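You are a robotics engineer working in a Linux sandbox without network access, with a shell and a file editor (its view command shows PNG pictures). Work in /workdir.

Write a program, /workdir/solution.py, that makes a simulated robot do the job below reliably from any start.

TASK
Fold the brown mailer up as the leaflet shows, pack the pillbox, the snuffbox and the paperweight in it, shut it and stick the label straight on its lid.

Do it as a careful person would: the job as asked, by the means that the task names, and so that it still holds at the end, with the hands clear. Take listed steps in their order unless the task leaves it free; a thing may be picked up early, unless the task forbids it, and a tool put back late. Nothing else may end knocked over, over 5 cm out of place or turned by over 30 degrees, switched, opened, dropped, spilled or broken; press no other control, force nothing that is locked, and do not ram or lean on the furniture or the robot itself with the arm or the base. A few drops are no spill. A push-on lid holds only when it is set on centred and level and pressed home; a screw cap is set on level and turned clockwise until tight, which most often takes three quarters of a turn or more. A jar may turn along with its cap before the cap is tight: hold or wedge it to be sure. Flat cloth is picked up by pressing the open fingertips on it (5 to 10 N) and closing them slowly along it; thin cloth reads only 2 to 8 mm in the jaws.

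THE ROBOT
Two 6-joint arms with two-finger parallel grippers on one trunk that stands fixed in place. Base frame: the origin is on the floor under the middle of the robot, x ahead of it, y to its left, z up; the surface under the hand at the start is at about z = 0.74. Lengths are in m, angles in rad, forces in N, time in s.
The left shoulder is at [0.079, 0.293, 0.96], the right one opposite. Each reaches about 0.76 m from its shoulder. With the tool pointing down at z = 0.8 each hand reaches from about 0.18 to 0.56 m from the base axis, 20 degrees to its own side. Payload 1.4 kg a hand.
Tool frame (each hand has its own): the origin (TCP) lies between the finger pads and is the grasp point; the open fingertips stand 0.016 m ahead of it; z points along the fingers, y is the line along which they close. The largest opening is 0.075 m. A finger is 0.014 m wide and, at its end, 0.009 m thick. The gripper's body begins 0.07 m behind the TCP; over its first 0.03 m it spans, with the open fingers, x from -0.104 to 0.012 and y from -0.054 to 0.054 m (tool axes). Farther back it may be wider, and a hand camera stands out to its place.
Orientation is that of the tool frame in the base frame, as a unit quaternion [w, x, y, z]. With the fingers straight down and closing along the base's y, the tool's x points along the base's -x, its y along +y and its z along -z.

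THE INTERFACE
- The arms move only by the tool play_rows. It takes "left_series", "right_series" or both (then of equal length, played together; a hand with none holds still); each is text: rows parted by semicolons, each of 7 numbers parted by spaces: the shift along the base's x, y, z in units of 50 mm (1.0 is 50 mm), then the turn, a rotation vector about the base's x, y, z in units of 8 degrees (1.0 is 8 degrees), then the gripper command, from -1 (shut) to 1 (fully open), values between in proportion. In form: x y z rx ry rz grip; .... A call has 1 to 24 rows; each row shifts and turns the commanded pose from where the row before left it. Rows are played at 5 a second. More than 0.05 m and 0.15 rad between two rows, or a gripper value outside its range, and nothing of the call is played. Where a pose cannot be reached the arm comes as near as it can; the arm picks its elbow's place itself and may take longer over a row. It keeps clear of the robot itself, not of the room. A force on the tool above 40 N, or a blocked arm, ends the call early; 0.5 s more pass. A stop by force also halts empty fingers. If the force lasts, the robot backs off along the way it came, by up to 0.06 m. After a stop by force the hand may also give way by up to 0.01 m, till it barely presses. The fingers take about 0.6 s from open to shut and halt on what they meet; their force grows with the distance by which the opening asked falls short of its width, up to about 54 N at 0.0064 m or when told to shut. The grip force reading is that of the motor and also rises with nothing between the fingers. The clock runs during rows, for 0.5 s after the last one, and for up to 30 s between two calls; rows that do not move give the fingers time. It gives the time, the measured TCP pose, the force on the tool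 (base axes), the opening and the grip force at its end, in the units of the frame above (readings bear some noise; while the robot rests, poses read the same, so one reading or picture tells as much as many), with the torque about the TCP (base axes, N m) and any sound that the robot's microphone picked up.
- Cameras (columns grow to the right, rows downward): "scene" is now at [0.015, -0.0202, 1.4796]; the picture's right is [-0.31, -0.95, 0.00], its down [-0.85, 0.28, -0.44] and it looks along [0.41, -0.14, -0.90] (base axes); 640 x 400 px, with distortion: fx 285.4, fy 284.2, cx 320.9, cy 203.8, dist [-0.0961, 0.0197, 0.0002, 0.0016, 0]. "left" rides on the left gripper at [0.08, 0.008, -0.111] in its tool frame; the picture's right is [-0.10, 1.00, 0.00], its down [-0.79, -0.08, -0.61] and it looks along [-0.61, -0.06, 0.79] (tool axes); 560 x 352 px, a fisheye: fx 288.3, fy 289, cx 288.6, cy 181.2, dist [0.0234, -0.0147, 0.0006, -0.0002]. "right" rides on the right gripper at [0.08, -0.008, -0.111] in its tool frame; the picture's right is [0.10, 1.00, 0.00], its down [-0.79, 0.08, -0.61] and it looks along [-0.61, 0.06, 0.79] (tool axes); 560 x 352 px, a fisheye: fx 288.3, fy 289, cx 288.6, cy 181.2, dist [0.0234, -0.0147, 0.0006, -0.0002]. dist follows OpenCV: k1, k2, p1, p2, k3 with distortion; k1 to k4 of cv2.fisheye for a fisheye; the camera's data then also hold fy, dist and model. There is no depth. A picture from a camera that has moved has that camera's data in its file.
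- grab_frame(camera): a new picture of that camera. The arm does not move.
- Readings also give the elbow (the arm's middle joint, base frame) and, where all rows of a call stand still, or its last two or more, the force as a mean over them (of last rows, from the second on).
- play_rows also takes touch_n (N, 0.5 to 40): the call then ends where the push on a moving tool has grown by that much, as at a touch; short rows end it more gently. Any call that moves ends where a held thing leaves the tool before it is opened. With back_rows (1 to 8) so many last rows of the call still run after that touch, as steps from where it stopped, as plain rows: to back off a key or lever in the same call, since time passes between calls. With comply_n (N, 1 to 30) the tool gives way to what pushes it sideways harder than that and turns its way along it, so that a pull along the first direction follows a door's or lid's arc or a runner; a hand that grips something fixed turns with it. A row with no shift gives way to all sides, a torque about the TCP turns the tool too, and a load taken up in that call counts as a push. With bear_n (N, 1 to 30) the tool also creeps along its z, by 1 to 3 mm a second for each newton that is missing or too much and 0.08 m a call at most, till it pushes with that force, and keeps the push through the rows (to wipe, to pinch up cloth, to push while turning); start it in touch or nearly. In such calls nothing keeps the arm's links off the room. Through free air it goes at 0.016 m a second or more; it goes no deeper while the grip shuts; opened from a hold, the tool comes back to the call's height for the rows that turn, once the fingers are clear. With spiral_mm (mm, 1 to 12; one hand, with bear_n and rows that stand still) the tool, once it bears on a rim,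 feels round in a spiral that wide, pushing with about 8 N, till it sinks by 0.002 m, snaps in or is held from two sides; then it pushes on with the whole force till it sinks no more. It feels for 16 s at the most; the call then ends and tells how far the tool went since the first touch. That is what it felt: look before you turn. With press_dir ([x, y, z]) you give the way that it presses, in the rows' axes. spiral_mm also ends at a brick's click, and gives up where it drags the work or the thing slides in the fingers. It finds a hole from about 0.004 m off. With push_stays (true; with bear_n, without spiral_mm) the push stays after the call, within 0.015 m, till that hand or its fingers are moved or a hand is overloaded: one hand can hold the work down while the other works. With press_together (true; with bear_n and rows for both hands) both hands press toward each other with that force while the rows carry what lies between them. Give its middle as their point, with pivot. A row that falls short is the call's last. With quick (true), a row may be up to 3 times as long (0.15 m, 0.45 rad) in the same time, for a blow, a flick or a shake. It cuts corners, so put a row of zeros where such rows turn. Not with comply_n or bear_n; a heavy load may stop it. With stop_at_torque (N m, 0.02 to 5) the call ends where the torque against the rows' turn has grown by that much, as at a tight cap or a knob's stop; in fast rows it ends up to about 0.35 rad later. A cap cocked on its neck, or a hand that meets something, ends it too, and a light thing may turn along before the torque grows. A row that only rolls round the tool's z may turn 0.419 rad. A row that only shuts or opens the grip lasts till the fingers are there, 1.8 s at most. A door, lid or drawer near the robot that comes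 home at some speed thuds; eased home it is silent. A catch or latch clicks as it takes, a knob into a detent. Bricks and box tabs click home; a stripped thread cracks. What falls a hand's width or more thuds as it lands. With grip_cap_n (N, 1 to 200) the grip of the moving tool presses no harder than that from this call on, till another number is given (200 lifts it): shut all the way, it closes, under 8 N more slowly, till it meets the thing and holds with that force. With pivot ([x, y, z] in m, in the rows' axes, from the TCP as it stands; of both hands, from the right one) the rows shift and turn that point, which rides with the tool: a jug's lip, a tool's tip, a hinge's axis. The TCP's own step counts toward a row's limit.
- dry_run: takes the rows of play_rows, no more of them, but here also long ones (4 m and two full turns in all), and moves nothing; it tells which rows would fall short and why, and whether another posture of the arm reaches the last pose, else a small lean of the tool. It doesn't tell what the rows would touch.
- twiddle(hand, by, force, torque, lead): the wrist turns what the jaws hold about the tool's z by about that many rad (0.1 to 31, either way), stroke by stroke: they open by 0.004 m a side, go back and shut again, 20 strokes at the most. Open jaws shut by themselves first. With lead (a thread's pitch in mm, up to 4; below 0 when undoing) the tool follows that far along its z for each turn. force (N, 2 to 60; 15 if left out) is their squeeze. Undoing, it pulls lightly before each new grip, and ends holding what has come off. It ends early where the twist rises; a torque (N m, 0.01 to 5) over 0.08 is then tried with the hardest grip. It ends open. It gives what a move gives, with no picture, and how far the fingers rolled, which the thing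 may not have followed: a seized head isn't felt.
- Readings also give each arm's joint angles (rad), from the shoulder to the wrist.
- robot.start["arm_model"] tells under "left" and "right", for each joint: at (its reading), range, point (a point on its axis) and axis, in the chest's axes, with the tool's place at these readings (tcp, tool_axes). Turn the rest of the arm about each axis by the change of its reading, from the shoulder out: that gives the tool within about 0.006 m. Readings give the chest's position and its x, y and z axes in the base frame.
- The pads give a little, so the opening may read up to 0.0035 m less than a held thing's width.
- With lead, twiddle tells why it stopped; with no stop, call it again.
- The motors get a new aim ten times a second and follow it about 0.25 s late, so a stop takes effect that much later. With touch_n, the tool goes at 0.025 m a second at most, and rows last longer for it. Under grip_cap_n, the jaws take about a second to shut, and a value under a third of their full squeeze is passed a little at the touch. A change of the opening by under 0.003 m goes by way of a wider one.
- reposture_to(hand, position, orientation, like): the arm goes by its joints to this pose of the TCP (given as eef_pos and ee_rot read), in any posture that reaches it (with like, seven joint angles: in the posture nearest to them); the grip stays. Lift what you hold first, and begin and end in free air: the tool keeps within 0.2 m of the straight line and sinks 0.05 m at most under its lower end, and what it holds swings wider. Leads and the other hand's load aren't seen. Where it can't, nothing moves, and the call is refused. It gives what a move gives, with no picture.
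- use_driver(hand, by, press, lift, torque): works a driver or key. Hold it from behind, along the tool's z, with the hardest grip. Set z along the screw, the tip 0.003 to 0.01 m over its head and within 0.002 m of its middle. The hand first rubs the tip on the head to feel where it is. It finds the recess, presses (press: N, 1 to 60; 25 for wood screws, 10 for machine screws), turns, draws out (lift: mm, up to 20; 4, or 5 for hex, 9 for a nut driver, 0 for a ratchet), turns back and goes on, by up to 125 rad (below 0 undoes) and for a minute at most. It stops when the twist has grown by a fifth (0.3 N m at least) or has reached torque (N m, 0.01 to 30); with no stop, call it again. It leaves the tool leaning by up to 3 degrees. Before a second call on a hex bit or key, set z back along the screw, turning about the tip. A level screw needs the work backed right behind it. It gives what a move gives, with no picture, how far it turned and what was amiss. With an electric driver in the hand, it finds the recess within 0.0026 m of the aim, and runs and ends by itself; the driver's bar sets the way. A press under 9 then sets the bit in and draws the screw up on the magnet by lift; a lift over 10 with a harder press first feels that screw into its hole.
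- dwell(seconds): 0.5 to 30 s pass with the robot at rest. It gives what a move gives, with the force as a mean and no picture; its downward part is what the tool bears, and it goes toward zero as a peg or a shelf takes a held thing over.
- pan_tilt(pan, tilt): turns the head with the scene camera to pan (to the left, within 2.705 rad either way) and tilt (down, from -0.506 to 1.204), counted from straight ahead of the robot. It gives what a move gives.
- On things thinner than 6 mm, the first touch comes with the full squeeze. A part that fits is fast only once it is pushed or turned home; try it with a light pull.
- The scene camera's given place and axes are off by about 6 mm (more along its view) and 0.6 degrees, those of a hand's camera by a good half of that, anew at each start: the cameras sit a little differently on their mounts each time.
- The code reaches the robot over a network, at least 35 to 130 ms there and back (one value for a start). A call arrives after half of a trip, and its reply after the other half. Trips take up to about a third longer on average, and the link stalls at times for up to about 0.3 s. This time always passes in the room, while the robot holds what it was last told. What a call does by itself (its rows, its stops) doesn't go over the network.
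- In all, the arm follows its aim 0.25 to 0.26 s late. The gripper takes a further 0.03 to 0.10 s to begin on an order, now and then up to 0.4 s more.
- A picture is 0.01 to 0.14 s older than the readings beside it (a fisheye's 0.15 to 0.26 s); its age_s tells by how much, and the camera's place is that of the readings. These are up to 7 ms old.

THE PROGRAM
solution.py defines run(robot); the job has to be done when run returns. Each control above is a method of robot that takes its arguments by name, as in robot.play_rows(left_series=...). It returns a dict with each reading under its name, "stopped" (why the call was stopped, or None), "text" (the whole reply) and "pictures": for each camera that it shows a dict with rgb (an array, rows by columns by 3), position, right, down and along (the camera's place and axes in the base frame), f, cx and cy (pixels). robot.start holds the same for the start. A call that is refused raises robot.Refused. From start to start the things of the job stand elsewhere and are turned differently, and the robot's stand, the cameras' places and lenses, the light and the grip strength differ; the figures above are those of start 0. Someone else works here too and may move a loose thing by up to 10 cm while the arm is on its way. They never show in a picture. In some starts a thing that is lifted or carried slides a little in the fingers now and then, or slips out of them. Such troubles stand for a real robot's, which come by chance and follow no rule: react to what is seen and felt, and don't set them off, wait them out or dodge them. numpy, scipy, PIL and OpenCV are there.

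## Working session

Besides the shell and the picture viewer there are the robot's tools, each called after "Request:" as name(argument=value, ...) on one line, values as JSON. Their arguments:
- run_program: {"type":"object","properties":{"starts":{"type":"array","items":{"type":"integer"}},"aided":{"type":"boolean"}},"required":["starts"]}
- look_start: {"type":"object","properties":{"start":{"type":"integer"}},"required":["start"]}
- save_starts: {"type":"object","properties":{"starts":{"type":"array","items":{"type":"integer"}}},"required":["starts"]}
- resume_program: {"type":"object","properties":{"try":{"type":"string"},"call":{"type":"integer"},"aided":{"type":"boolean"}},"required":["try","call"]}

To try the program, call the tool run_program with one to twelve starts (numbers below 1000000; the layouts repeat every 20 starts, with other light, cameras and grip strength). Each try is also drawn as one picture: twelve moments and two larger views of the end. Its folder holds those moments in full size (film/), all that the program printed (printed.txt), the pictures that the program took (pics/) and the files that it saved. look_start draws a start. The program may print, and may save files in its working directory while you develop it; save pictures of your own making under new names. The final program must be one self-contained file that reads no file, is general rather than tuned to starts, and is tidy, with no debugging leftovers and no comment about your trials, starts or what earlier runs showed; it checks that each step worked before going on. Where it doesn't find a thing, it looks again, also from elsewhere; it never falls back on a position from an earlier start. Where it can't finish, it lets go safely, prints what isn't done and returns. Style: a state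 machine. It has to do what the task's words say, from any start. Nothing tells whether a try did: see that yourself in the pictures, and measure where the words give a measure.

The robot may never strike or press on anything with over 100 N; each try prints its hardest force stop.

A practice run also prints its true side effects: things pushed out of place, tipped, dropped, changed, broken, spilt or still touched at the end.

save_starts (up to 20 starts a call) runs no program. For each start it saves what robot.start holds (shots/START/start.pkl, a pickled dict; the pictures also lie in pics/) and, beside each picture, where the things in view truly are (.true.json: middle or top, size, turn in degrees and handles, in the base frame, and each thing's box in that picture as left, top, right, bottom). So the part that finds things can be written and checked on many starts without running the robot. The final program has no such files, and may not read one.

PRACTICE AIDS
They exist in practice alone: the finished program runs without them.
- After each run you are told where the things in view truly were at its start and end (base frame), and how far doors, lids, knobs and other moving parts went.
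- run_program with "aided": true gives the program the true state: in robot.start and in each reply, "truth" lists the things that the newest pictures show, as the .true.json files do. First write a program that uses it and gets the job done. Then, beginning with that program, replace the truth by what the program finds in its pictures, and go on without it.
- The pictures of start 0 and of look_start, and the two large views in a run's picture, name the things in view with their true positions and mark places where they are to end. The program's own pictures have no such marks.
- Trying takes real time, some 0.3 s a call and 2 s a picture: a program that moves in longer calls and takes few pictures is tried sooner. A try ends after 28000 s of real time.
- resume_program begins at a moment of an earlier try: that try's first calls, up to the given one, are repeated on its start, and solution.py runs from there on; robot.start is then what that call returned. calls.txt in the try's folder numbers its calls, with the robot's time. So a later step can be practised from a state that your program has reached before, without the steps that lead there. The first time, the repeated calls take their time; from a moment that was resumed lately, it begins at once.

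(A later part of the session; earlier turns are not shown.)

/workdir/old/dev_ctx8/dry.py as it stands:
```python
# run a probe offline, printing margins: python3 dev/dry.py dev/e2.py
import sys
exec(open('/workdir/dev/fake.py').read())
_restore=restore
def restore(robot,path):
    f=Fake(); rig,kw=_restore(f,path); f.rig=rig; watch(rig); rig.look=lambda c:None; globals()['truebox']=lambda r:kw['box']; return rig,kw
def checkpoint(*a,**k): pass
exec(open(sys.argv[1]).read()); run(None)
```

```bash
cd /workdir; for s in 22 24 26 36 37 52; do echo "#### $s"; grep -E "tuck_in|== (shut|turn|stick|check)" runs/088_start$s/log.txt | sed -E 's/ +/ /g; s/LFe.*Lw/Lw/; s/Lo=.*Rw/Rw/; s/Ro=[^|]*//' | tail -6| cut -c1-170; done; cat src/j_zeyes.py
```

```text
#### 22
 498 tuck_in:13 r[-25 2 83] d[-6 3 -9] g33 | F=91 B=89 lid=58 tuck=133 Lw=88 Rw=88 | (371.0 -37.1 3.0)
 502 tuck_in:17 r[-42 8 58] d[-5 -3 -1] g44 | F=89 B=91 lid=91 tuck=89 Lw=89 Rw=89 | (371.1 -38.0 3.1)
 504 tuck_in:19 r[-47 8 117] d[ 0 -3 0] g44 l[64 37 81] d[3 0 1] g0 | F=89 B=91 lid=90 tuck=89 Lw=89 Rw=89 | (371.1 -38.0 3.1)
== shut_lid from call 484 t=883 real=1619: F=89 B=91 lid=90 tuck=89 Lw=89 Rw=89 | (371.1 -38.0 3.1)
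== turn_box from call 509 t=897 real=1637: F=89 B=91 lid=89 tuck=90 Lw=89 Rw=89 | (418.6 3.6 29.9)
== stick_label from call 526 t=974 real=1753: F=89 B=91 lid=91 tuck=88 Lw=89 Rw=89 | (417.3 3.5 29.8)
#### 24
 509 tuck_in:13 r[-31 4 72] d[0 1 3] g33 | F=91 B=90 lid=68 tuck=125 Lw=88 Rw=88 | (379.4 -30.9 16.9)
 513 tuck_in:17 r[-45 9 58] d[-2 -4 0] g43 | F=89 B=91 lid=92 tuck=88 Lw=89 Rw=89 | (379.4 -30.7 16.8)
 515 tuck_in:19 r[-47 6 116] d[ 0 -1 1] g43 l[59 36 76] d[ 1 -1 2] g0 | F=89 B=91 lid=91 tuck=88 Lw=89 Rw=89 | (377.1 -30.1 16.7)
== shut_lid from call 490 t=913 real=1650: F=89 B=91 lid=91 tuck=88 Lw=89 Rw=89 | (377.1 -30.1 16.7)
== turn_box from call 520 t=927 real=1670: F=89 B=91 lid=91 tuck=88 Lw=89 Rw=89 | (420.4 0.4 29.6)
== stick_label from call 537 t=988 real=1764: F=89 B=91 lid=91 tuck=88 Lw=89 Rw=89 | (420.0 -0.3 29.4)
#### 26
 491 tuck_in:13 r[-31 5 74] d[1 0 1] g33 | F=90 B=90 lid=80 tuck=102 Lw=88 Rw=88 | (369.0 -15.6 -0.6)
 492 tuck_in:17 r[-49 13 58] d[ 2 -8 -1] g43 | F=90 B=91 lid=92 tuck=88 Lw=89 Rw=89 | (368.1 -16.7 -0.0)
 494 tuck_in:19 r[-48 7 116] d[ 0 -2 1] g44 l[67 40 80] d[0 0 2] g0 | F=90 B=91 lid=92 tuck=88 Lw=89 Rw=89 | (367.0 -15.0 0.7)
== shut_lid from call 477 t=859 real=1496: F=90 B=91 lid=92 tuck=88 Lw=89 Rw=89 | (367.0 -14.9 0.6)
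== turn_box from call 499 t=873 real=1515: F=90 B=91 lid=92 tuck=88 Lw=89 Rw=89 | (417.1 -2.5 31.0)
== stick_label from call 516 t=932 real=1597: F=89 B=91 lid=91 tuck=88 Lw=89 Rw=89 | (416.7 -2.7 31.0)
#### 36
 521 tuck_in:13 r[-35 -3 78] d[ 5 8 -3] g34 | F=90 B=90 lid=88 tuck=92 Lw=89 Rw=89 | (392.5 -56.9 18.2) t8
 526 tuck_in:17 r[-47 14 57] d[ 0 -9 0] g43 | F=91 B=90 lid=93 tuck=86 Lw=89 Rw=89 | (387.0 -58.2 17.8)
 528 tuck_in:19 r[-46 7 117] d[-1 -2 1] g43 l[60 33 78] d[1 2 1] g0 | F=91 B=90 lid=93 tuck=87 Lw=89 Rw=89 | (383.2 -57.8 18.2)
== shut_lid from call 505 t=953 real=1579: F=91 B=90 lid=93 tuck=87 Lw=89 Rw=89 | (383.3 -57.8 18.2)
== turn_box from call 533 t=967 real=1601: F=91 B=90 lid=93 tuck=87 Lw=89 Rw=89 | (419.6 -0.0 29.2)
== stick_label from call 550 t=1047 real=1714: F=89 B=91 lid=91 tuck=88 Lw=89 Rw=89 | (419.3 0.0 29.2)
#### 37
== turn_box from call 486 t=859 real=1566: F=89 B=91 lid=89 tuck=91 Lw=89 Rw=89 | (417.5 0.9 30.0)
== stick_label from call 503 t=919 real=1652: F=89 B=91 lid=91 tuck=88 Lw=89 Rw=89 | (415.8 0.5 29.6)
#### 52
 498 tuck_in:13 r[-28 5 75] d[-2 0 -1] g33 | F=91 B=90 lid=69 tuck=119 Lw=88 Rw=88 | (395.9 -23.7 6.1)
 500 tuck_in:17 r[-47 10 57] d[ 0 -5 0] g42 | F=90 B=91 lid=92 tuck=88 Lw=89 Rw=89 | (395.7 -23.8 5.9)
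 502 tuck_in:19 r[-48 7 118] d[ 1 -2 -1] g43 l[61 34 78] d[0 1 1] g0 | F=90 B=91 lid=92 tuck=88 Lw=89 Rw=89 | (392.4 -22.7 6.8)
== shut_lid from call 482 t=901 real=1632: F=90 B=91 lid=92 tuck=88 Lw=89 Rw=89 | (392.5 -22.5 6.8)
== turn_box from call 507 t=915 real=1650: F=90 B=91 lid=92 tuck=88 Lw=89 Rw=89 | (414.4 1.0 30.2)
== stick_label from call 523 t=984 real=1735: F=89 B=91 lid=91 tuck=88 Lw=89 Rw=89 | (414.3 0.7 30.1)


# ------------------------------------------------------------------ looking

def watch_pose(box, hand):
    """A pose from which a hand's camera has the whole mailer in view."""
    level = Pose.level(max(box.p[0], 0.345), box.p[1], np.clip(box.yaw, -8, 8))
    return Side(level, hand).pose((-70, 160, 220), (25, -8, 22))


THING_AREA, LABEL_AREA = ((0.47, 0.22), (0.33, 0.45)), ((0.38, -0.38), (0.22, 0.24))


class Eyes:
    """Finds the things of the job in the cameras' pictures."""

    def __init__(self, rig):
        self.rig, self.views = rig, []

    def find_blank(self, attempt):
        """The flat blank's pose by the scene camera, which is set right by it."""
        rig = self.rig
        rig.robot.pan_tilt(pan=(0, -0.25, 0.25, 0)[attempt % 4 - 1], tilt=1.12)
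        view = rig.look('scene')
        blank, fit = search_blank(view, Pose.level(0.32, 0, 0), 0.27, np.arange(-48, 49, 4))
        for reaches in ((12, 8, 5, 3), (4, 3, 3)):
            camera, _ = camera_from_blank(view, blank, view.pose, reaches, (0.02, 0.03))
            if camera is None:
                return None
            seen = view.pose * camera.inverse() * blank
            blank = Pose.level(*view.on_level(view.project(seen.p)[None], TABLE_Z)[0, :2], seen.yaw)
        camera, _ = camera_from_blank(view, blank, view.pose, (4, 3, 3), (0.006, 0.01))
        if camera is None:
            return None
        rig.scene_error = rig.scene_error * view.pose.inverse() * camera
        return blank

    def watch(self, box):
        """Pictures of the mailer from both hands and the head."""
        rig = self.rig
        rig.play({hand: rig.swing(hand, watch_pose(box, hand), OPENING) for hand in HANDS})
        return [rig.look('scene'), rig.look('left', steady=True), rig.look('right')]

    def survey(self, mailer, expected, fixed):
        """The mailer as it is now. If it isn't seen where it should be, it is sought all over the table."""
        for attempt in range(3):
            self.views = self.watch(mailer.pose)
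            seen, support = fit_mailer(self.views, mailer, expected, fixed)
            if support < 0.8 * WELL_SEEN:
                park(self.rig)
                guess = mailer.folded(expected) if attempt else mailer
                pose, _ = search_mailer(self.rig.look('scene'), guess, 0.22, mailer.pose.yaw + np.arange(-90, 91, 6))
                mailer = Mailer(pose, mailer.angles)
            elif attempt or np.linalg.norm(seen.pose.p - mailer.pose.p) < 0.07:
                return seen
            else:
                mailer, self.rig.card = seen, Shape(seen).points()
        raise Failure('lost sight of the mailer')

    def tour(self, hand, area, z):
        """Views of an area, each with the part to search: from the head with the hands parked, then also from a hand over it."""
        rig, (middle, reach) = self.rig, area
        park(rig)
        yield rig.look('scene'), middle, reach
        for share in ((0, 0), (-0.3, 0.45), (0.3, 0.3), (0, -0.45)):
            target = middle + np.multiply(share, reach) * (1, SIDE[hand])
            pose = looking_at(hand, np.r_[target, z], 0, 0, 0, 0.36)
            pose.p[0] = np.clip(pose.p[0], 0.27, 0.42)
            if rig.arms[hand].room(pose) > 0:
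                rig.play({hand: rig.swing(hand, pose, OPENING)})
                yield rig.look('scene'), middle, reach
                yield rig.look(hand, steady=True), target, 0.18

    def find_things(self):
        """Where each of the things to pack stands."""
        spots = {}
        for view, around, reach in self.tour('left', THING_AREA, TABLE_Z):
            for name in THINGS.keys() - spots.keys():
                spot, score = find_thing(view, name, around, reach)
                if score > 0.7:
                    spots[name] = spot
            if len(spots) == len(THINGS):
                return {name: spots[name] for name in THINGS}
        raise Failure('could not find the ' + ' and the '.join(THINGS.keys() - spots.keys()))

    def look_closely(self, name, spot, grasp):
        """A thing's pose from just before the grasp, or None if it isn't there."""
        rig = self.rig
        rig.play({'left': rig.swing('left', grasp_pose(spot.p, grasp) * Pose((0, 0, -0.07)), OPENING)})
        spot, score = find_thing(rig.look('left', steady=True), name, spot.p[:2], 0.12)
        return spot if score > 0.65 else None

    def find_label(self):
        """The label's pose on its feeder."""
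        for view, around, reach in self.tour('right', LABEL_AREA, LABEL_Z):
            label, score = find_label(view, around, reach)
            if score > 0.7:
                return label
        raise Failure('could not find the label')

    def look_at_label(self, label):
        """The label's pose from close by, or None if it isn't there."""
        rig = self.rig
        rig.play({'right': rig.swing('right', looking_at('right', label.p, label.yaw, 0, 0, 0.19), OPENING)})
        label, score = find_label(rig.look('right', steady=True), label.p[:2], 0.07)
        return label if score > 0.7 else None

    def label_slip(self, hold):
        """How the label lies in the right hand, against how it should, or None if it isn't there."""
        rig = self.rig
        meant = label_in_hand(rig.tip('right'), hold)
        fits = [fit_label(view, fit_label(view, meant)[0]) for view in (rig.look('scene'), rig.look('left'))]
        label, score = fits[0] if fits[0][1] > 0.4 else max(fits, key=lambda fit: fit[1])
        return None if score < 0.2 else meant.inverse() * label if score > 0.4 else Pose()

    def label_on_lid(self, box):
        """The label's pose against its place on the lid by the latest survey, or None if it isn't there."""
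        place = label_place(box)
        label, score = max((find_label(view, place.p[:2], 0.07, place.p[2]) for view in self.views), key=lambda found: min(found[1], 0.8))
        return place.inverse() * label if score > 0.6 else None
```

```bash
cd /workdir; cat src/c_fit.py; cat src/c0_model.py; cat dev/dry.py
```

```text
# ------------------------------------------------- the mailer in pictures

NAMES = list(PANELS)
CORNERS = np.array([panel.outline[np.minimum(np.arange(8), len(panel.outline) - 1)] for panel in PANELS.values()])
FOLD_RANGE = {'front': (-4, 130), 'back': (-4, 160), 'lid': (-25, 96), 'tuck': (-54, 130), 'ear': (-50, 110),
              'wing': (-50, 98), 'outer': (0, 96), 'inner': (-100, 130)}
WELL_SEEN = 120
CAMERA_DOUBT = np.repeat([0.001, 0.003], 3)


def carried_by(name):
    """This panel and all that hang on it."""
    return [name] + [other for child, panel in PANELS.items() if panel.parent == name for other in carried_by(child)]


def edge_samples():
    """Points along all panels' edges in the flat blank: each one's panel, and its place, tangent and outward direction."""
    owners, samples = [], []
    for k, panel in enumerate(PANELS.values()):
        for a, b in zip(panel.outline, np.roll(panel.outline, -1, axis=0)):
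            count, outward = round(np.linalg.norm(b - a) / 0.007), unit(np.cross(b - a, EZ))
            outward *= np.sign(outward @ (a - panel.outline.mean(axis=0)))
            owners += [k] * count
            samples += [(a + (b - a) * (n + 0.5) / count, unit(b - a), outward, EZ) for n in range(count)]
    return np.array(owners), np.array(samples)


CARRIES = np.array([[other in carried_by(name) for other in NAMES] for name in NAMES])
EDGE_OWNERS, EDGE_SAMPLES = edge_samples()

Edges = namedtuple('Edges', 'owners points across scale miss fit support')


def dot(a, b):
    return (a * b).sum(axis=-1)


class Shape:
    """A mailer's panels where they stand."""

    def __init__(self, mailer):
        poses = mailer.panel_poses().values()
        self.axes, self.origins = np.array([pose.R.T for pose in poses]), np.array([pose.p for pose in poses])
        self.corners = CORNERS @ self.axes + self.origins[:, None]

    def points(self):
        """Points along all panels' edges, and some between these."""
        edges = (EDGE_SAMPLES[:, :1] @ self.axes[EDGE_OWNERS])[:, 0] + self.origins[EDGE_OWNERS]
        return np.vstack([edges, (edges + self.corners[EDGE_OWNERS, :4].mean(axis=1))[::3] / 2])

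    def depths(self, eye, rays):
        """How far each ray from the eye goes before it meets a panel."""
        spokes, normals = self.corners - eye, self.axes[:, 2]
        sides = (rays @ np.cross(spokes, np.roll(spokes, -1, axis=1)).reshape(-1, 3).T).reshape(len(rays), -1, 8)
        depths = dot(spokes[:, 0], normals) / (rays @ normals.T + 1e-12)
        return np.where((sides.min(axis=2) * sides.max(axis=2) >= -1e-14) & (depths > 0), depths, np.inf).min(axis=1)

    def edges(self, view, camera, panels, reach):
        """The edges of these panels that a view should show, and how they match what lies within `reach` pixels of them."""
        chosen = panels[EDGE_OWNERS]
        owners = EDGE_OWNERS[chosen]
        points, tangents, outward, normals = (EDGE_SAMPLES[chosen] @ self.axes[owners]).transpose(1, 0, 2)
        points = points + self.origins[owners]
        distance = np.linalg.norm(points - camera.p, axis=1)
        across = np.cross(tangents, points - camera.p)
        length, across = np.linalg.norm(across, axis=1) / distance, unit(across * np.sign(dot(across, outward) + 1e-12)[:, None])
        points += CARD / 2 * MM * normals * np.sign(dot(normals, across))[:, None]
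        beyond = self.depths(camera.p, unit(points + 1.5 * MM * across - camera.p)) - distance
        seen = (beyond > 5 * MM) & (dot(across, outward) > 0.1)
        pixels, shifted = view.project(np.stack([points[seen], points[seen] + MM * across[seen]]), camera)
        scale = np.linalg.norm(shifted - pixels, axis=1)
        miss, fit, support = match_edges(view, pixels, (shifted - pixels) / scale[:, None], np.isinf(beyond[seen]), reach)
        return Edges(owners[seen], points[seen], across[seen], scale / MM, miss, fit * length[seen], support * length[seen])


def match_edges(view, pixels, normals, outline, reach):
    """For each edge point: the offset of the best match, how clear that is, and how far the picture speaks for an edge here."""
    if not len(pixels):
        return np.zeros((3, 0))
    offsets = np.arange(-reach - 2, reach + 2.1, 0.5)
    spots = (pixels[:, None] + offsets[:, None] * normals[:, None]).astype(np.float32)
    tint, shade, kind, hidden = cv2.remap(view.layers, spots, None, cv2.INTER_LINEAR, borderValue=(0, 0, 0, 1)).transpose(2, 0, 1)
    step = np.hypot((tint[:, 2:-6] - tint[:, 6:-2]) / 0.06, (shade[:, 2:-6] - shade[:, 6:-2]) / 0.2)
    inside, outside, clear = kind[:, :-8], kind[:, 8:], 1 - np.maximum(hidden[:, :-8], hidden[:, 8:])
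    likely = np.where(outline[:, None], 1 - 0.6 * outside.clip(0), 1 + outside.clip(None, 0))
    fit = step / (step + 0.6) * inside.clip(0) * likely * clear * (1 - 0.4 * (offsets[4:-4] / reach) ** 2)
    best, middle = fit.argmax(axis=1), len(offsets) // 2
    against = 0.3 - 0.5 * kind[:, 0].clip(None, 0) + 0.2 * outline * kind[:, -1].clip(0)
    return offsets[4:-4][best], fit.max(axis=1), fit.max(axis=1) - against * (1 - hidden[:, middle - 4:middle + 5].max(axis=1))


class Fit:
    """Fits the mailer's place and angles to its edges in several views."""

    def __init__(self, views, mailer, expected=None):
        self.views, self.mailer, self.guess, self.expected = views, mailer, dict(mailer.angles), expected
        self.slips = np.zeros((len(views), 6))

    def edges(self, mailer, panels=CARRIES[0], reach=2):
        shape = Shape(mailer)
        return [shape.edges(view, view.pose.nudged(slip), panels, reach) for view, slip in zip(self.views, self.slips)]

    def support(self, mailer=None, panels=CARRIES[0]):
        """For each panel, how far the pictures speak for its edges."""
        return sum(np.bincount(edges.owners, edges.support, len(NAMES)) for edges in self.edges(mailer or self.mailer, panels))

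    def refine(self, reaches, give):
        """Least squares steps; each hinge may leave its guessed angle by about `give` degrees."""
        count = len(NAMES) - 1
        doubt = np.r_[0.05, 0.05, 0.3, np.radians(np.broadcast_to(give, len(NAMES))[1:]), np.tile(CAMERA_DOUBT, len(self.views))]
        for reach in reaches:
            mailer, shape, rows, misses = self.mailer, Shape(self.mailer), [], []
            hinges, axes = (np.array([[getattr(panel, part)] for panel in PANELS.values()]) @ shape.axes for part in ('hinge', 'axis'))
            hinges = hinges + shape.origins[:, None]
            for k, (view, edges) in enumerate(zip(self.views, self.edges(mailer, reach=reach))):
                moments = np.cross(edges.points, edges.across)
                folds = (moments @ axes[:, 0].T + edges.across @ np.cross(hinges, axes)[:, 0].T) * CARRIES.T[edges.owners]
                slips = np.zeros((len(moments), len(self.views), 6))
                slips[:, k] = -np.c_[edges.across, moments - np.cross(view.pose.p, edges.across)]
                turns = moments[:, 2] - np.cross(mailer.pose.p, edges.across)[:, 2]
                rows.append(np.c_[edges.across[:, :2], turns, folds[:, 1:], slips.reshape(len(slips), -1)] * edges.scale[:, None])
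                misses.append((edges.miss, (edges.fit - 0.15).clip(0)))
            J, (miss, weight) = np.vstack(rows), np.hstack(misses)
            offset = np.r_[0, 0, 0, np.radians([mailer[name] - self.guess[name] for name in NAMES[1:]]), self.slips.ravel()]
            step = np.zeros(len(doubt))
            for width in (reach, reach / 2, reach / 4):
                robust = J.T * (weight / (1 + ((miss - J @ step) / width) ** 2) / (1 + reach / 2))
                step = np.linalg.solve(robust @ J + np.diag(doubt ** -2), robust @ miss - offset / doubt ** 2)
            angles = {name: mailer[name] + turned for name, turned in zip(NAMES[1:], np.degrees(step[3:]))}
            self.mailer = Mailer(mailer.pose.nudged(np.r_[step[:2], 0, 0, 0, step[2]]), angles)
            self.slips += step[3 + count:].reshape(-1, 6)

    def scan(self, name, loose):
        """Try all angles of one hinge. Of the panels that it carries, those on loose hinges can only speak for an angle."""
        panels, span = CARRIES[NAMES.index(name)], FOLD_RANGE[name.split()[-1]]
        unsure = np.isin(NAMES, [other for child in carried_by(name)[1:] if child in loose for other in carried_by(child)])

        def score(angle):
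            support = self.support(self.mailer.folded({name: angle}), panels)
            return support[~unsure | (support > 0)].sum() - min(0.08 * abs(angle - self.expected[name]), 4)

        stride = 3.0 if panels[NAMES.index('lid')] else 6.0
        best = max([self.mailer[name], *np.arange(*span, stride)], key=score)
        best = max(best + stride * np.array([0, -0.33, 0.33]), key=score)
        self.mailer, self.guess[name] = self.mailer.folded({name: best}), best

    def settle(self, loose, fixed, give):
        """Scan the loose hinges and those that the pictures speak against, till none of them moves."""
        for _ in range(3):
            old = self.mailer
            loose = (loose | {name for name, support in zip(NAMES, self.support()) if support < -4}) - set(fixed)
            for name in NAMES:
                if name in loose and FOLD_RANGE.get(name.split()[-1]):
                    self.scan(name, loose)
            self.refine((4, 3, 2), give)
            moved = [name for name in NAMES if abs(self.mailer[name] - old[name]) > 8]
            if not moved:
                break
            loose = {other for name in moved for other in carried_by(name) + [PANELS[name].parent]}


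def search_mailer(view, mailer, reach, yaws):
    """The level pose near the mailer's at which its outline fits the picture best, and how well."""
    cell, half, around = 0.003, 0.36, mailer.pose.p
    size = int(2 * half / cell)
    ticks = np.arange(-reach - half, reach + half, cell)
    grid = np.stack([*np.meshgrid(around[0] + ticks, around[1] + ticks), np.full((len(ticks),) * 2, TABLE_Z)], -1)
    evidence = view.sample(view.layers[..., 2], view.project(grid))
    best = (-np.inf, None)
    for yaw in yaws:
        rays = Shape(Mailer(Pose.level(*around[:2], yaw), mailer.angles)).corners - view.pose.p
        shadows = (view.pose.p - around + rays * (TABLE_Z - view.pose.p[2]) / rays[..., 2:])[..., :2]
        shape = np.zeros((size, size), np.uint8)
        for corners in np.round((shadows + half) / cell * 8).astype(np.int32):
            cv2.fillConvexPoly(shape, corners, 1, shift=3)
        rim = cv2.dilate(shape, np.ones((17, 17), np.uint8))
        scores = cv2.matchTemplate(evidence, 2.0 * shape.astype(np.float32) - rim, cv2.TM_CCORR) / rim.sum()
        _, score, _, (column, row) = cv2.minMaxLoc(scores)
        if score > best[0]:
            best = score, Pose.level(around[0] - reach + column * cell, around[1] - reach + row * cell, yaw)
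    return best[1], best[0]


def fit_mailer(views, before, expected, fixed):
    """The mailer as the views show it, and how well they do; the first view is from above.

    `expected` gives likely angles of the hinges that were worked on since it was seen before, `fixed` those that can't have moved.
    """
    give = np.array([0.3 if name in fixed else 12 if name in expected else 3 for name in NAMES])
    guess = before.folded(expected | fixed)
    starts = [guess]
    for mailer in (guess, before.folded(fixed))[:1 + bool(expected)]:
        for reach, yaws in ((0.13, np.arange(-40, 41, 5)), (0.02, np.arange(-4, 5, 2))):
            mailer = Mailer(search_mailer(views[0], mailer, reach, mailer.pose.yaw + yaws)[0], mailer.angles)
        starts.append(mailer)
    fits, best = [Fit(views, start, guess.angles) for start in starts], (None, -np.inf)
    for fit in fits:
        fit.refine((12, 8, 5, 3), give)
    for fit in sorted(fits, key=lambda fit: -fit.support().sum()) + [Fit(views, guess, guess.angles)]:
        fit.settle(set(expected), fixed, give)
        best = max(best, (fit.mailer, fit.support().sum()), key=lambda found: found[1])
        if best[1] > WELL_SEEN:
            break
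    return best


# -------------------------------------------------------------- the mailer

# The mailer's frame lies under the middle of its floor: u towards the lid, v to the left, z up.
CARD = 2.8
WALL_U, LID_U, TUCK_U = 51.5, 106.1, 206.1
EAR_V, WING_V, OUTER_V, TOP_V, INNER_V, TIP_V = 94.9, 87.0, 98.4, 153.3, 160.1, 213.9

Panel = namedtuple('Panel', 'parent hinge axis outline')


def make_panels():
    """Each panel as it lies in the flat blank (mm); a positive angle folds it up."""
    def mirrored(half):
        return half + [(u, -v) for u, v in half[::-1]]

    panels = {
        'floor': (None, (0, 0), EX, mirrored([(WALL_U, OUTER_V), (-WALL_U, OUTER_V)])),
        'front': ('floor', (-WALL_U, 0), EY, mirrored([(-WALL_U, EAR_V), (-106.7, EAR_V)])),
        'back': ('floor', (WALL_U, 0), -EY, mirrored([(LID_U, EAR_V), (WALL_U, EAR_V)])),
        'lid': ('back', (LID_U, 0), -EY, mirrored([(TUCK_U, WING_V), (LID_U, WING_V)])),
        'tuck': ('lid', (TUCK_U, 0), -EY, mirrored([(256.2, 61), (250, 77), (235, 82.9), (TUCK_U, 82.9)]))}
    ear = [(104.5, EAR_V), (103.6, 118.7), (88.6, 142.9), (55, 142.9), (55, EAR_V)]
    sided = {
        'front ear': ('front', EAR_V, [(-u, v) for u, v in ear[::-1]]),
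        'back ear': ('back', EAR_V, ear),
        'wing': ('lid', WING_V, [(200, WING_V), (184.5, 133.6), (152.3, 133.6), (132.4, 121.2), (116, 105), (108.5, WING_V)]),
        'outer': ('floor', OUTER_V, [(52.9, OUTER_V), (52.9, TOP_V), (-52.9, TOP_V), (-52.9, OUTER_V)]),
        'top': ('outer', TOP_V, [(49, TOP_V), (49, INNER_V), (-49, INNER_V), (-49, TOP_V)]),
        'inner': ('top', INNER_V, [(48.9, INNER_V), (46.3, TIP_V), (-46.3, TIP_V), (-48.9, INNER_V)])}
    for hand, side in SIDE.items():
        for name, (parent, hinge, outline) in sided.items():
            parent = f'{hand} {parent}' if parent in sided else parent
            panels[f'{hand} {name}'] = (parent, (0, side * hinge), side * EX, [(u, side * v) for u, v in outline[::side]])
    return {name: Panel(parent, np.r_[hinge, CARD / 2] * MM, axis, np.c_[outline, [CARD / 2] * len(outline)] * MM)
            for name, (parent, hinge, axis, outline) in panels.items()}


PANELS = make_panels()


class Mailer:
    """Where the mailer stands and how far each of its hinges is folded (degrees)."""

    def __init__(self, pose, angles=()):
        self.pose = pose
        self.angles = dict.fromkeys(PANELS, 0.0) | dict(angles)

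    def __getitem__(self, name):
        return self.angles[name]

    def folded(self, angles):
        return Mailer(self.pose, self.angles | angles)

    def side(self, hand):
        return Side(self.pose, hand)

    def panel_poses(self):
        """For each panel, the placement that takes it from the flat blank to where it is."""
        poses = {None: self.pose}
        for name, panel in PANELS.items():
            R = about(panel.axis, self[name])
            poses[name] = poses[panel.parent] * Pose(panel.hinge - R @ panel.hinge, R)
        del poses[None]
        return poses
# whole job offline on a layout: python3 dev/dry.py N [middle] ; prints tight margins
import sys
exec(open('/workdir/dev/fake.py').read())
CFG['snap']=False
def dry(n,middle=None,verbose=True,state='find_label',stop=None,every=3,prep=None):
    T=things(n); f=Fake(); f.start=start(n); job=Job(f); rig=f.rig=job.rig; JOB[0]=job; rig.look=lambda *a,**k:None
    m=T['brown mailer']; W=dict(m=Mailer(Pose.level(*m['centre'][:2],m['yaw']+90)),spots={k:Pose.level(*T[k]['centre'][:2],T[k]['yaw']) for k in THINGS},
        label=Pose.level(*T['label']['centre'][:2],T['label']['yaw']+90,LABEL_Z),held=None)
    job.mailer=W['m']; job.label=W['label']; G=globals(); saved={k:G[k] for k in('slide_box','drag_blank','drag_box','carry','pick')}
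    for k in('slide_box','drag_blank','drag_box'):
        def w(rig,box,goal,*a,k=k): saved[k](rig,box,goal,*a); W['m']=Mailer(goal,W['m'].angles)
        G[k]=w
    def pick_(rig,spot,grasp):
        W['held']=min(W['spots'],key=lambda k:np.linalg.norm(W['spots'][k].p-spot)); W['g']=grasp; G['holds']=lambda *a:True
        if verbose: print('  pick',W['held'],spot*1000,grasp)
        return saved['pick'](rig,spot,grasp)
    def carry_(rig,grasp,way):
        r=saved['carry'](rig,grasp,way); p=(way[-1]*Pose((0,0,-0.006))).p; s=W['spots'][W['held']]
        W['spots'][W['held']]=Pose.level(*p[:2],s.yaw+np.degrees(np.arctan2(-way[-1].R[0,1],way[-1].R[1,1]))-W['g'].yaw); return r
    G['pick'],G['carry']=pick_,carry_
    class E(Eyes):
        def survey(s,mailer,expected,fixed): W['m']=W['m'].folded(expected); s.watch(mailer.pose); return W['m']
        def label_on_lid(s,box): return Pose()
    class V: pass
    G['find_thing']=lambda v,n,*a:(W['spots'][n],1); G['find_label']=lambda *a:(W['label'],1); G['fit_label']=lambda v,l:(l,1)
    sw=rig.swing
    def swing(h,goal,gap=None,after=None):
        r=sw(h,goal,gap,after); d=rig.turn_joints(h,goal,0,after or rig.row[h])
        if len(r)!=len(d) and verbose: print('    detour',W['state'],sys._getframe(1).f_code.co_name,h,len(d),len(r))
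        return r
    rig.swing=swing
    job.eyes=E(rig); orig=rig.play; out=[]; seen=set(); low={h:[] for h in HANDS}; feeder=W['label']*Pose((0.0453,0,-0.0375))
    def play(rows,*a,**k):
        N=max(len(r) for r in rows.values()); R={h:(rows[h]+[rows[h][-1]]*N)[:N] if h in rows else [rig.row[h]]*N for h in HANDS}; M={}
        fr=sys._getframe(1)
        while fr.f_code.co_name in('move','grip','stroke','play'): fr=fr.f_back
        name=fr.f_code.co_name; tag='%s/%s:%d'%(W['state'],name,fr.f_lineno-fr.f_code.co_firstlineno)
        def note(k,v,w=''):
            if k not in M or v<M[k][0]: M[k]=(v,w)
        sc=Scene(W['m'].pose,W['m'].angles)
        for i in sorted(set(list(range(0,N,every))+[N-1])):
            C={}
            for h in HANDS:
                r=R[h][i]; tip,P,A=rig.arms[h].chain(r.joints); d=np.c_[np.cross(A,tip.p-P),A]@r.push/JOINT_STIFFNESS; C[h]=r.joints+d/max(1,np.abs(d).max()/MOST_LEAD)
            for h in rows:
                r=R[h][i]; lim=rig.arms[h].limits; mm=np.minimum(C[h]-lim[:,0],lim[:,1]-C[h]); note(h[0]+'.lim',np.degrees(mm.min())*2+12*(mm.argmin()==5),'j%d'%(mm.argmin()+1)); note(h[0]+'.block',*blockm(h,C[h],r.gap))
                pose=rig.arms[h].true_pose(r.joints); pcs=hand_pieces(pose,r.gap); P=np.vstack([T_.apply(p.pts) for _,T_,p in pcs]); L=links(h,r.joints)
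                low[h].append((tag,P[P[:,2]<0.83],W['m'].pose))
                note(h[0]+'.table',min(T_.apply(p.v)[:,2].min() for n_,T_,p in pcs if n_ not in('tip','finger'))*1000-740)
                if name!='take_label': note(h[0]+'.feeder',min((np.abs(feeder.local(P))-(.06,.059,.0375)).max(axis=1).min(),((np.abs(feeder.local(L[:,:3]))-(.06,.059,.0375)).max(axis=1)-L[:,3]).min())*1000)
                for k_,s in W['spots'].items():
                    if name not in('pick','carry') or k_!=W['held']:
                        if W['state'] not in('turn_box','place_box') and not inside(s.p,W['m'].pose): note(h[0]+'.'+k_,np.maximum(np.linalg.norm((P-s.p)[:,:2],axis=1)-.022,P[:,2]-.763).min()*1000)
                if name in SWINGS or (name,fr.f_lineno-fr.f_code.co_firstlineno) in SWINGS: note(h[0]+'.card',*clear(h,pose,r.gap,sc,(),r.joints)[0]['card'])
            l,r=R['left'][i],R['right'][i]
            if np.linalg.norm(rig.arms['left'].read_pose(l.joints).p-rig.arms['right'].read_pose(r.joints).p)<0.33:
                for nm,a_,b_ in (('cmd',C['left'],C['right']),('real',l.joints,r.joints)):
                    c=clear('left',ARMS['left'].read_pose(a_),l.gap,EMPTY,(),a_,('right',ARMS['right'].read_pose(b_),r.gap,b_))[0]['other']; note(nm,c[0]+15,c[1])
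        t={k:v for k,v in M.items() if v[0]<(7 if 'card' in k else 12) and not (k[1:]=='.card' and (name in('block_box','unblock_box') or v[0]>=0 and (W['state']=='fold_sides' or name=='carry')))}
        if tag in seen: t={}
        seen.add(tag) if t and name not in('pick','carry','look_closely') else 0
        if t: out.append((tag,t)); verbose and print('%-38s'%tag,fmt(t))
        return orig(rows,*a,**k)
    rig.play=play; W['state']='park'; park(rig)
    if prep: prep(job,W)
    try:
        while state and state!=stop:
            W['state']=state; nxt=getattr(job,state)(); state=nxt and nxt.__name__
            if middle is not None: job.middle=middle
    except Failure as e: print('FAILURE',state,e)
    G.update(saved); print('layout',n,'middle %.3f'%job.middle,job.hold,job.to_do)
    return out,low,job
SWINGS={'watch','widen_slot','park','hold_down','find_things','look_closely','look_at_label','find_label','leave_floor','block_box','unblock_box','carry','pack','stick_label'}
if __name__=='__main__' and len(sys.argv)>1 and sys.argv[0].endswith('dry.py'):
    out,low,job=dry(int(sys.argv[1]),float(sys.argv[2]) if len(sys.argv)>2 else None)
    pickle.dump(low,open('/tmp/low%s.pkl'%sys.argv[1],'wb'))
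```

```bash
cd /workdir; cat dev/fake.py; sed -n 1,200p dev/geo.py | grep -n "^def \|^[A-Z_]* *=" ; grep -n "TRUNK_X\|HAND_HULL\|LEAST_ELBOW" src/a_base.py | head
```

```text
exec(open('/workdir/dev/geo.py').read())
class Fake:
    "offline robot: follows commands exactly"
    Refused=KeyboardInterrupt
    def dry_run(s,**k): return {'text':'every row is in reach'}
    def __init__(s): s.start=S0; s.rig=None; s.verbose=False
    def play_rows(s,**k):
        if s.verbose:
            for a,b in k.items(): print(a); print(np.array([[float(x) for x in r.split()] for r in b.split(';')])*[50,50,50,8,8,8,1])
        r=dict(s.rig.reply); r['stopped']=None; r['text']='click'
        for h in HANDS:
            q=s.rig.row[h].joints; T=s.rig.arms[h].read_pose(q)*TIP.inverse(); x,y,z,w=Rotation.from_matrix(T.R).as_quat()
            r[h+'_eef_pos']=T.p; r[h+'_ee_rot']=[w,x,y,z]; r[h+'_joint angles']=np.insert(q,2,0); r[h+'_finger_gap']=s.rig.row[h].gap
        return r
    def dwell(s,**k): return s.rig.reply
    def pan_tilt(s,**k): return s.rig.reply
def fake(path):
    f=Fake(); rig,kw=restore(f,path); f.rig=rig; return rig,kw,f
def blockm(hand,q,gap):
    pose=ARMS[hand].read_pose(q); L=links(hand,q)
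    return min(min((block_d(T.apply(p.pts)).min()*1000-20,n) for n,T,p in hand_pieces(pose,gap)),((block_d(L[7:,:3])-L[7:,3]).min()*1000-20,'link'))
SCENE=[None]; TOUCH=[()]
def watch(rig,every=2):
    "print worst margins of each play"
    orig=rig.play
    def play(rows,**k):
        n=max(len(r) for r in rows.values()); R={h:(rows[h]+[rows[h][-1]]*n)[:n] if h in rows else [rig.row[h]]*n for h in HANDS}
        W={}
        def note(k,v,i):
            if k not in W or v[0]<W[k][0]: W[k]=(v[0],'%s@%d/%d'%(v[1],i,n))
        for i in sorted(set(list(range(0,n,every))+[n-1])):
            C={}
            for h in HANDS:
                r=R[h][i]; tip,P,A=rig.arms[h].chain(r.joints); d=np.c_[np.cross(A,tip.p-P),A]@r.push/JOINT_STIFFNESS; C[h]=r.joints+d/max(1,np.abs(d).max()/MOST_LEAD)
            for h in rows:
                r=R[h][i]; lim=rig.arms[h].limits; m=np.minimum(C[h]-lim[:,0],lim[:,1]-C[h])
                note(h[0]+'.lim',(np.degrees(m.min()),'j%d'%(m.argmin()+1)),i); note(h[0]+'.block',blockm(h,C[h],r.gap),i)
                o=OTHER[h]; sc=SCENE[0](i/max(n-1,1)) if callable(SCENE[0]) else SCENE[0] or Scene(Pose.level(2,0,0),{})
                c,_=clear(h,rig.arms[h].true_pose(r.joints),r.gap,sc,TOUCH[0],r.joints)
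                note(h[0]+'.table',c['table'],i)
                if SCENE[0]: note(h[0]+'.card',c['card'],i)
            c,_=clear('left',ARMS['left'].read_pose(C['left']),R['left'][i].gap,Scene(Pose.level(2,0,0),{}),(),C['left'],('right',ARMS['right'].read_pose(C['right']),R['right'][i].gap,C['right']))
            note('other',c['other'],i)
            l,r=R['left'][i],R['right'][i]; c,_=clear('left',rig.arms['left'].true_pose(l.joints),l.gap,Scene(Pose.level(2,0,0),{}),(),l.joints,('right',rig.arms['right'].true_pose(r.joints),r.gap,r.joints)); note('real',(c['other'][0]+15,c['other'][1]),i)
        import inspect; print('%-16s'%'<'.join(f.function[:9] for f in inspect.stack()[1:3]),fmt({k:v for k,v in W.items() if v[0]<(12 if 'lim' in k or 'card' in k else 25)}))
        return orig(rows,**k)
    rig.play=play
Spy.__getattr__=lambda s,name:getattr(s.r,name)
EMPTY=Scene(Pose.level(2,0,0),{})
def cmdq(h,leg,q=None):
    q=ARMS[h].solve(leg.pose,ARMS[h].home if q is None else q,true=False)[0]; tip,P,A=ARMS[h].chain(q)
    return q,q+np.c_[np.cross(A,tip.p-P),A]@(NO_PUSH if leg.push is None else leg.push)/JOINT_STIFFNESS
def pair(l,r):
    "real and commanded clearance of two legs (left, right)"
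    (ql,cl),(qr,cr)=cmdq('left',l),cmdq('right',r); gl,gr=l.gap or 0,r.gap or 0
    f=lambda a,b:clear('left',ARMS['left'].read_pose(a),gl,EMPTY,(),a,('right',ARMS['right'].read_pose(b),gr,b))[0]['other'][0]+15
    return f(ql,qr),f(cl,cr)
def solo(h,leg,sc,touch=()):
    q,c=cmdq(h,leg); o,_=clear(h,leg.pose,leg.gap or 0,sc,touch,q); o['block']=blockm(h,c,leg.gap or 0); return o
5:def boxpts(x,y,z): return np.array([(a,b,c) for a in x for b in y for c in z],float)
6:def cyl(cx,r,z0,z1): return np.array([(cx+r*np.cos(a),r*np.sin(a),z) for a in np.arange(8)*np.pi/4 for z in (z0,z1)])
18:FING={s:[Piece(f*(1,s,1),6 if f is _f1 else 9) for f in (_f1,_f2)] for s in (1,-1)}
19:BODY={'body':Piece(boxpts((-104,12),(-54,54),(-86,-116)),12),'motor':Piece(cyl(-44,33,-116,-170),14),'cam':Piece(boxpts((62,98),(-22,22),(-108,-146)),12),'stalk':Piece(boxpts((-15,65),(-8,8),(-130,-146)),14)}
20:def hand_pieces(pose,gap):
25:def links(hand,q):
32:def _grid(o):
37:GRID={n:_grid(p.outline) for n,p in PANELS.items()}
43:def block_d(P): return np.maximum(P[:,0]-0.15,P[:,2]-0.84)
44:def clear(hand,pose,gap,scene,touch=(),q=None,other=None):
69:def fmt(c): return ' '.join('%s %d(%s)'%(k,v[0],v[1]) for k,v in c.items())
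70:def draw(scene,hands,az,el,size=420,scale=850,centre=None):
90:def sheet(frames,name='/workdir/v/geo.png',views=((0,30),(90,3),(0,89))):
110:LEAST_ELBOW = 0.38
121:HAND_HULL = np.vstack([lattice(np.linspace(-104, 12, 5), (-54, 0, 54), (-86, -116)), lattice((62, 98), (-22, 22), (-108, -146)),
127:TRUNK_X, TRUNK_Z = 0.165, 0.855
200:            low[2] = LEAST_ELBOW
221:        hull = self.read_pose(q).apply(HAND_HULL)
222:        joints = min(np.min(q - self.limits[:, 0]), np.min(self.limits[:, 1] - q), q[2] - LEAST_ELBOW)
223:        return min(0.12 * joints - 10 * miss, np.maximum(hull[:, 0] - TRUNK_X, hull[:, 2] - TRUNK_Z).min(),
224:                   pose.apply(HAND_HULL)[:, 2].min() - TABLE_Z - 0.004)
```

```bash
cd /workdir; cat dev/sites.py; ls runs/089_start72 | head -30; cat src/d_calib.py
```

```text
exec(open('/workdir/dev/fake.py').read())
UP={'back':86,'front':86}; EARS=UP|{f'{h} {w} ear':88 for h in HANDS for w in('front','back')}
def side_all(h):
    def f(rig,m):
        s=m.side(h); hold_floor(rig,m.side(OTHER[h])); 
        if h=='right': nudge_walls(rig,s,86)
        crease_side(rig,s); raise_side(rig,s); roll_side(rig,s,False); lock_side(rig,s)
    return f
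def wing(h):
    def f(rig,m): block_box(rig,m.side(OTHER[h])); fold_wing(rig,m.side(h),87)
    return f
ACT={'lift_back':(0.304,{},lambda r,m:lift_back(r,m)),'press_back':(0.304,{'back':26},lambda r,m:press_back(r,m)),
 'shove':(0.304,{'back':85},lambda r,m:shove(r,m.pose,m.pose.shifted((0.11,0,0)))),
 'lift_front':(0.41,{'back':82},lambda r,m:lift_front(r,m)),'press_front':(0.41,{'back':82,'front':50},lambda r,m:press_front(r,m)),
 'ears_r':(0.41,UP,lambda r,m:fold_ears(r,m,'right',('back','front'))),'ears_l':(0.41,UP,lambda r,m:fold_ears(r,m,'left',('back','front'))),
 'side_r':(0.41,EARS,side_all('right')),'side_l':(0.41,EARS,side_all('left')),
 'wing_l':(0.385,EARS,wing('left')),'wing_r':(0.385,EARS,wing('right')),'tuck':(0.385,EARS,lambda r,m:fold_tuck(r,m.side('right'),87)),'shut':(0.385,EARS,lambda r,m:shut_lid(r,m.side('right')))}
def probe(act,y,yaw,dx=0,every=4,full=False):
    x,A,fn=ACT[act]; f=Fake(); rig=f.rig=Rig(f); rig.feeder=Pose((9,9,9)); m=Mailer(Pose.level(x+dx,y,yaw),A); M={}; LOW=[]
    for a in rig.arms.values():
        def solve(goal,q,*x,a=a,**k):
            q,miss=Arm.solve(a,goal,q,*x,**k)
            if miss>1e-4 and k.get('true',True) and 'blk' in M: note('lim',-np.degrees(miss/0.012),a.hand[0]+'%d'%(np.minimum(q-a.limits[:,0],a.limits[:,1]-q).argmin()+1))
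            return q,miss
        a.solve=solve
    rig.play({h:rig.swing(h,watch_pose(m.pose,h)) for h in HANDS}); orig=rig.play
    def note(k,v,w=''):
        if k not in M or v<M[k][0]: M[k]=(v,w)
    def play(rows,*a,**k):
        N=max(len(r) for r in rows.values()); R={h:(rows[h]+[rows[h][-1]]*N)[:N] if h in rows else [rig.row[h]]*N for h in HANDS}
        for i in sorted(set(list(range(0,N,every))+[N-1])):
            C={}
            for h in HANDS:
                r=R[h][i]; tip,P,A=rig.arms[h].chain(r.joints); d=np.c_[np.cross(A,tip.p-P),A]@r.push/JOINT_STIFFNESS; C[h]=r.joints+d/max(1,np.abs(d).max()/MOST_LEAD)
            for h in rows:
                r=R[h][i]; lim=ARMS[h].limits; mm=np.minimum(C[h]-lim[:,0],lim[:,1]-C[h]); note('lim',np.degrees(mm.min()),h[0]+'%d'%(mm.argmin()+1)); note('blk',blockm(h,C[h],r.gap)[0],h[0])
                if h=='right':
                    P=rig.arms[h].true_pose(r.joints).apply(np.vstack([HAND_HULL,finger_hull(r.gap)])); LOW.append(P[P[:,2]<0.822])
            l,r=R['left'][i],R['right'][i]
            if np.linalg.norm(rig.arms['left'].read_pose(l.joints).p-rig.arms['right'].read_pose(r.joints).p)<0.3:
                note('oth',clear('left',ARMS['left'].read_pose(l.joints),l.gap,EMPTY,(),l.joints,('right',ARMS['right'].read_pose(r.joints),r.gap,r.joints))[0]['other'][0]+15)
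                note('oth',clear('left',ARMS['left'].read_pose(C['left']),l.gap,EMPTY,(),C['left'],('right',ARMS['right'].read_pose(C['right']),r.gap,C['right']))[0]['other'][0]+15)
        return orig(rows,*a,**k)
    rig.play=play
    try: fn(rig,m)
    except Failure as e: note('lim',-99)
    note('blk',99)
    if full: return M,np.vstack(LOW)
    return '%3d%-2s %3d%-1s %3d'%(*M['lim'],*[min(M['blk'][0],99),M['blk'][1]],min(M.get('oth',(99,))[0],99))
if sys.argv[0].endswith('sites.py'):
    for act in sys.argv[1].split(','):
        for yaw in eval(sys.argv[3]):
            print('%-11s yaw %3d'%(act,yaw),*['| '+probe(act,y,yaw) for y in eval(sys.argv[2])],flush=True)
calls.txt
film
film.png
log.txt
pics
printed.txt
snap_0135_survey.pkl
snap_0145_survey.pkl
snap_0160_survey.pkl
snap_0172_survey.pkl
snap_0180_survey.pkl
snap_0198_survey.pkl
snap_0211_survey.pkl
snap_0228_survey.pkl
snap_0245_survey.pkl
snap_0259_survey.pkl
snap_0271_survey.pkl
snap_0283_survey.pkl
snap_0304_survey.pkl
snap_0316_survey.pkl
snap_0328_survey.pkl
snap_0351_survey.pkl
snap_0369_survey.pkl
snap_0387_survey.pkl
snap_0409_survey.pkl
snap_0421_survey.pkl
snap_0435_survey.pkl
snap_0449_survey.pkl
snap_0462_survey.pkl
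snap_0479_survey.pkl


# ------------------------------------------------------------- calibration

PARK = {'left': Pose((0.24, 0.40, 0.97), DOWN), 'right': Pose((0.24, -0.40, 0.97), DOWN)}
CALIBRATION_VIEWS = [(0, 0, 0, 0.30), (45, 25, -90, 0.27), (90, 0, 0, 0.29), (70, 30, 180, 0.25),
                     (0, 30, -90, 0.25), (-60, 30, -120, 0.26), (-70, 10, -90, 0.28), (20, 15, 150, 0.27)]


def park(rig):
    rig.play({hand: rig.swing(hand, PARK[hand]) for hand in HANDS})


def let_go(rig):
    """Take the pushes off, set down what is held, and draw both hands back and away."""
    for hand in HANDS:
        try:
            rig.move(hand, [Leg(None, push=NO_PUSH)])
            tip = rig.aimed(hand)
            if rig.row[hand].gap == 0 and rig.opening(hand) > 0.025:
                rig.move(hand, [tip.shifted((TABLE_Z + 0.006 - tip.p[2]) * EZ)], touch_n=8)
            rig.grip(hand, min(rig.opening(hand) + 0.012, OPENING), grip_cap_n=200)
            rig.move(hand, [rig.aimed(hand) * Pose((0, 0, -0.04))])
        except (OutOfReach, rig.robot.Refused):
            rig.settle(hand)
    park(rig)


def looking_at(hand, target, yaw, lean, towards, distance):
    """The tip pose that has the target in its camera's view; angles are given for the right hand."""
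    R = attitude(-SIDE[hand] * yaw, lean, -SIDE[hand] * towards)
    return Pose(target - R @ (np.array([-0.42, 0, 0.907]) * distance + (0.08, 0, -0.127)), R)


def calibrate_hand(rig, hand, blank):
    """Find an arm's errors and its camera's mount by looking at the flat blank from several sides."""
    arm, views = rig.arms[hand], []
    target = blank.apply((0.05, 0.04 * SIDE[hand], 0))
    target[0] = np.clip(target[0], 0.35, 0.42)
    for spec in CALIBRATION_VIEWS:
        pose = looking_at(hand, target, *spec)
        pose.p[0] = max(pose.p[0], 0.28)
        nearby = (pose.shifted(SIDE[hand] * aside * EY) for aside in (0, 0.04, 0.08, 0.12))
        pose = next((pose for pose in nearby if arm.room(pose) > 0), None)
        if pose is None:
            continue
        rig.play({hand: rig.swing(hand, pose, OPENING)})
        view = rig.look(hand, steady=True)
        views.append(view)
        seen, _ = search_blank(view, blank, 0.045, blank.yaw + np.arange(-8, 9, 2))
        camera, weight = camera_from_blank(view, blank, blank * seen.inverse() * view.pose)
        if camera is not None:
            arm.sightings.append((view.joints, camera, weight))
            arm.calibrate()
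    arm.mount = fit_mount(views, arm.given_mount)
    if len(arm.sightings) < 5 or arm.calibrate().max() > 3:
        arm.forget()
```

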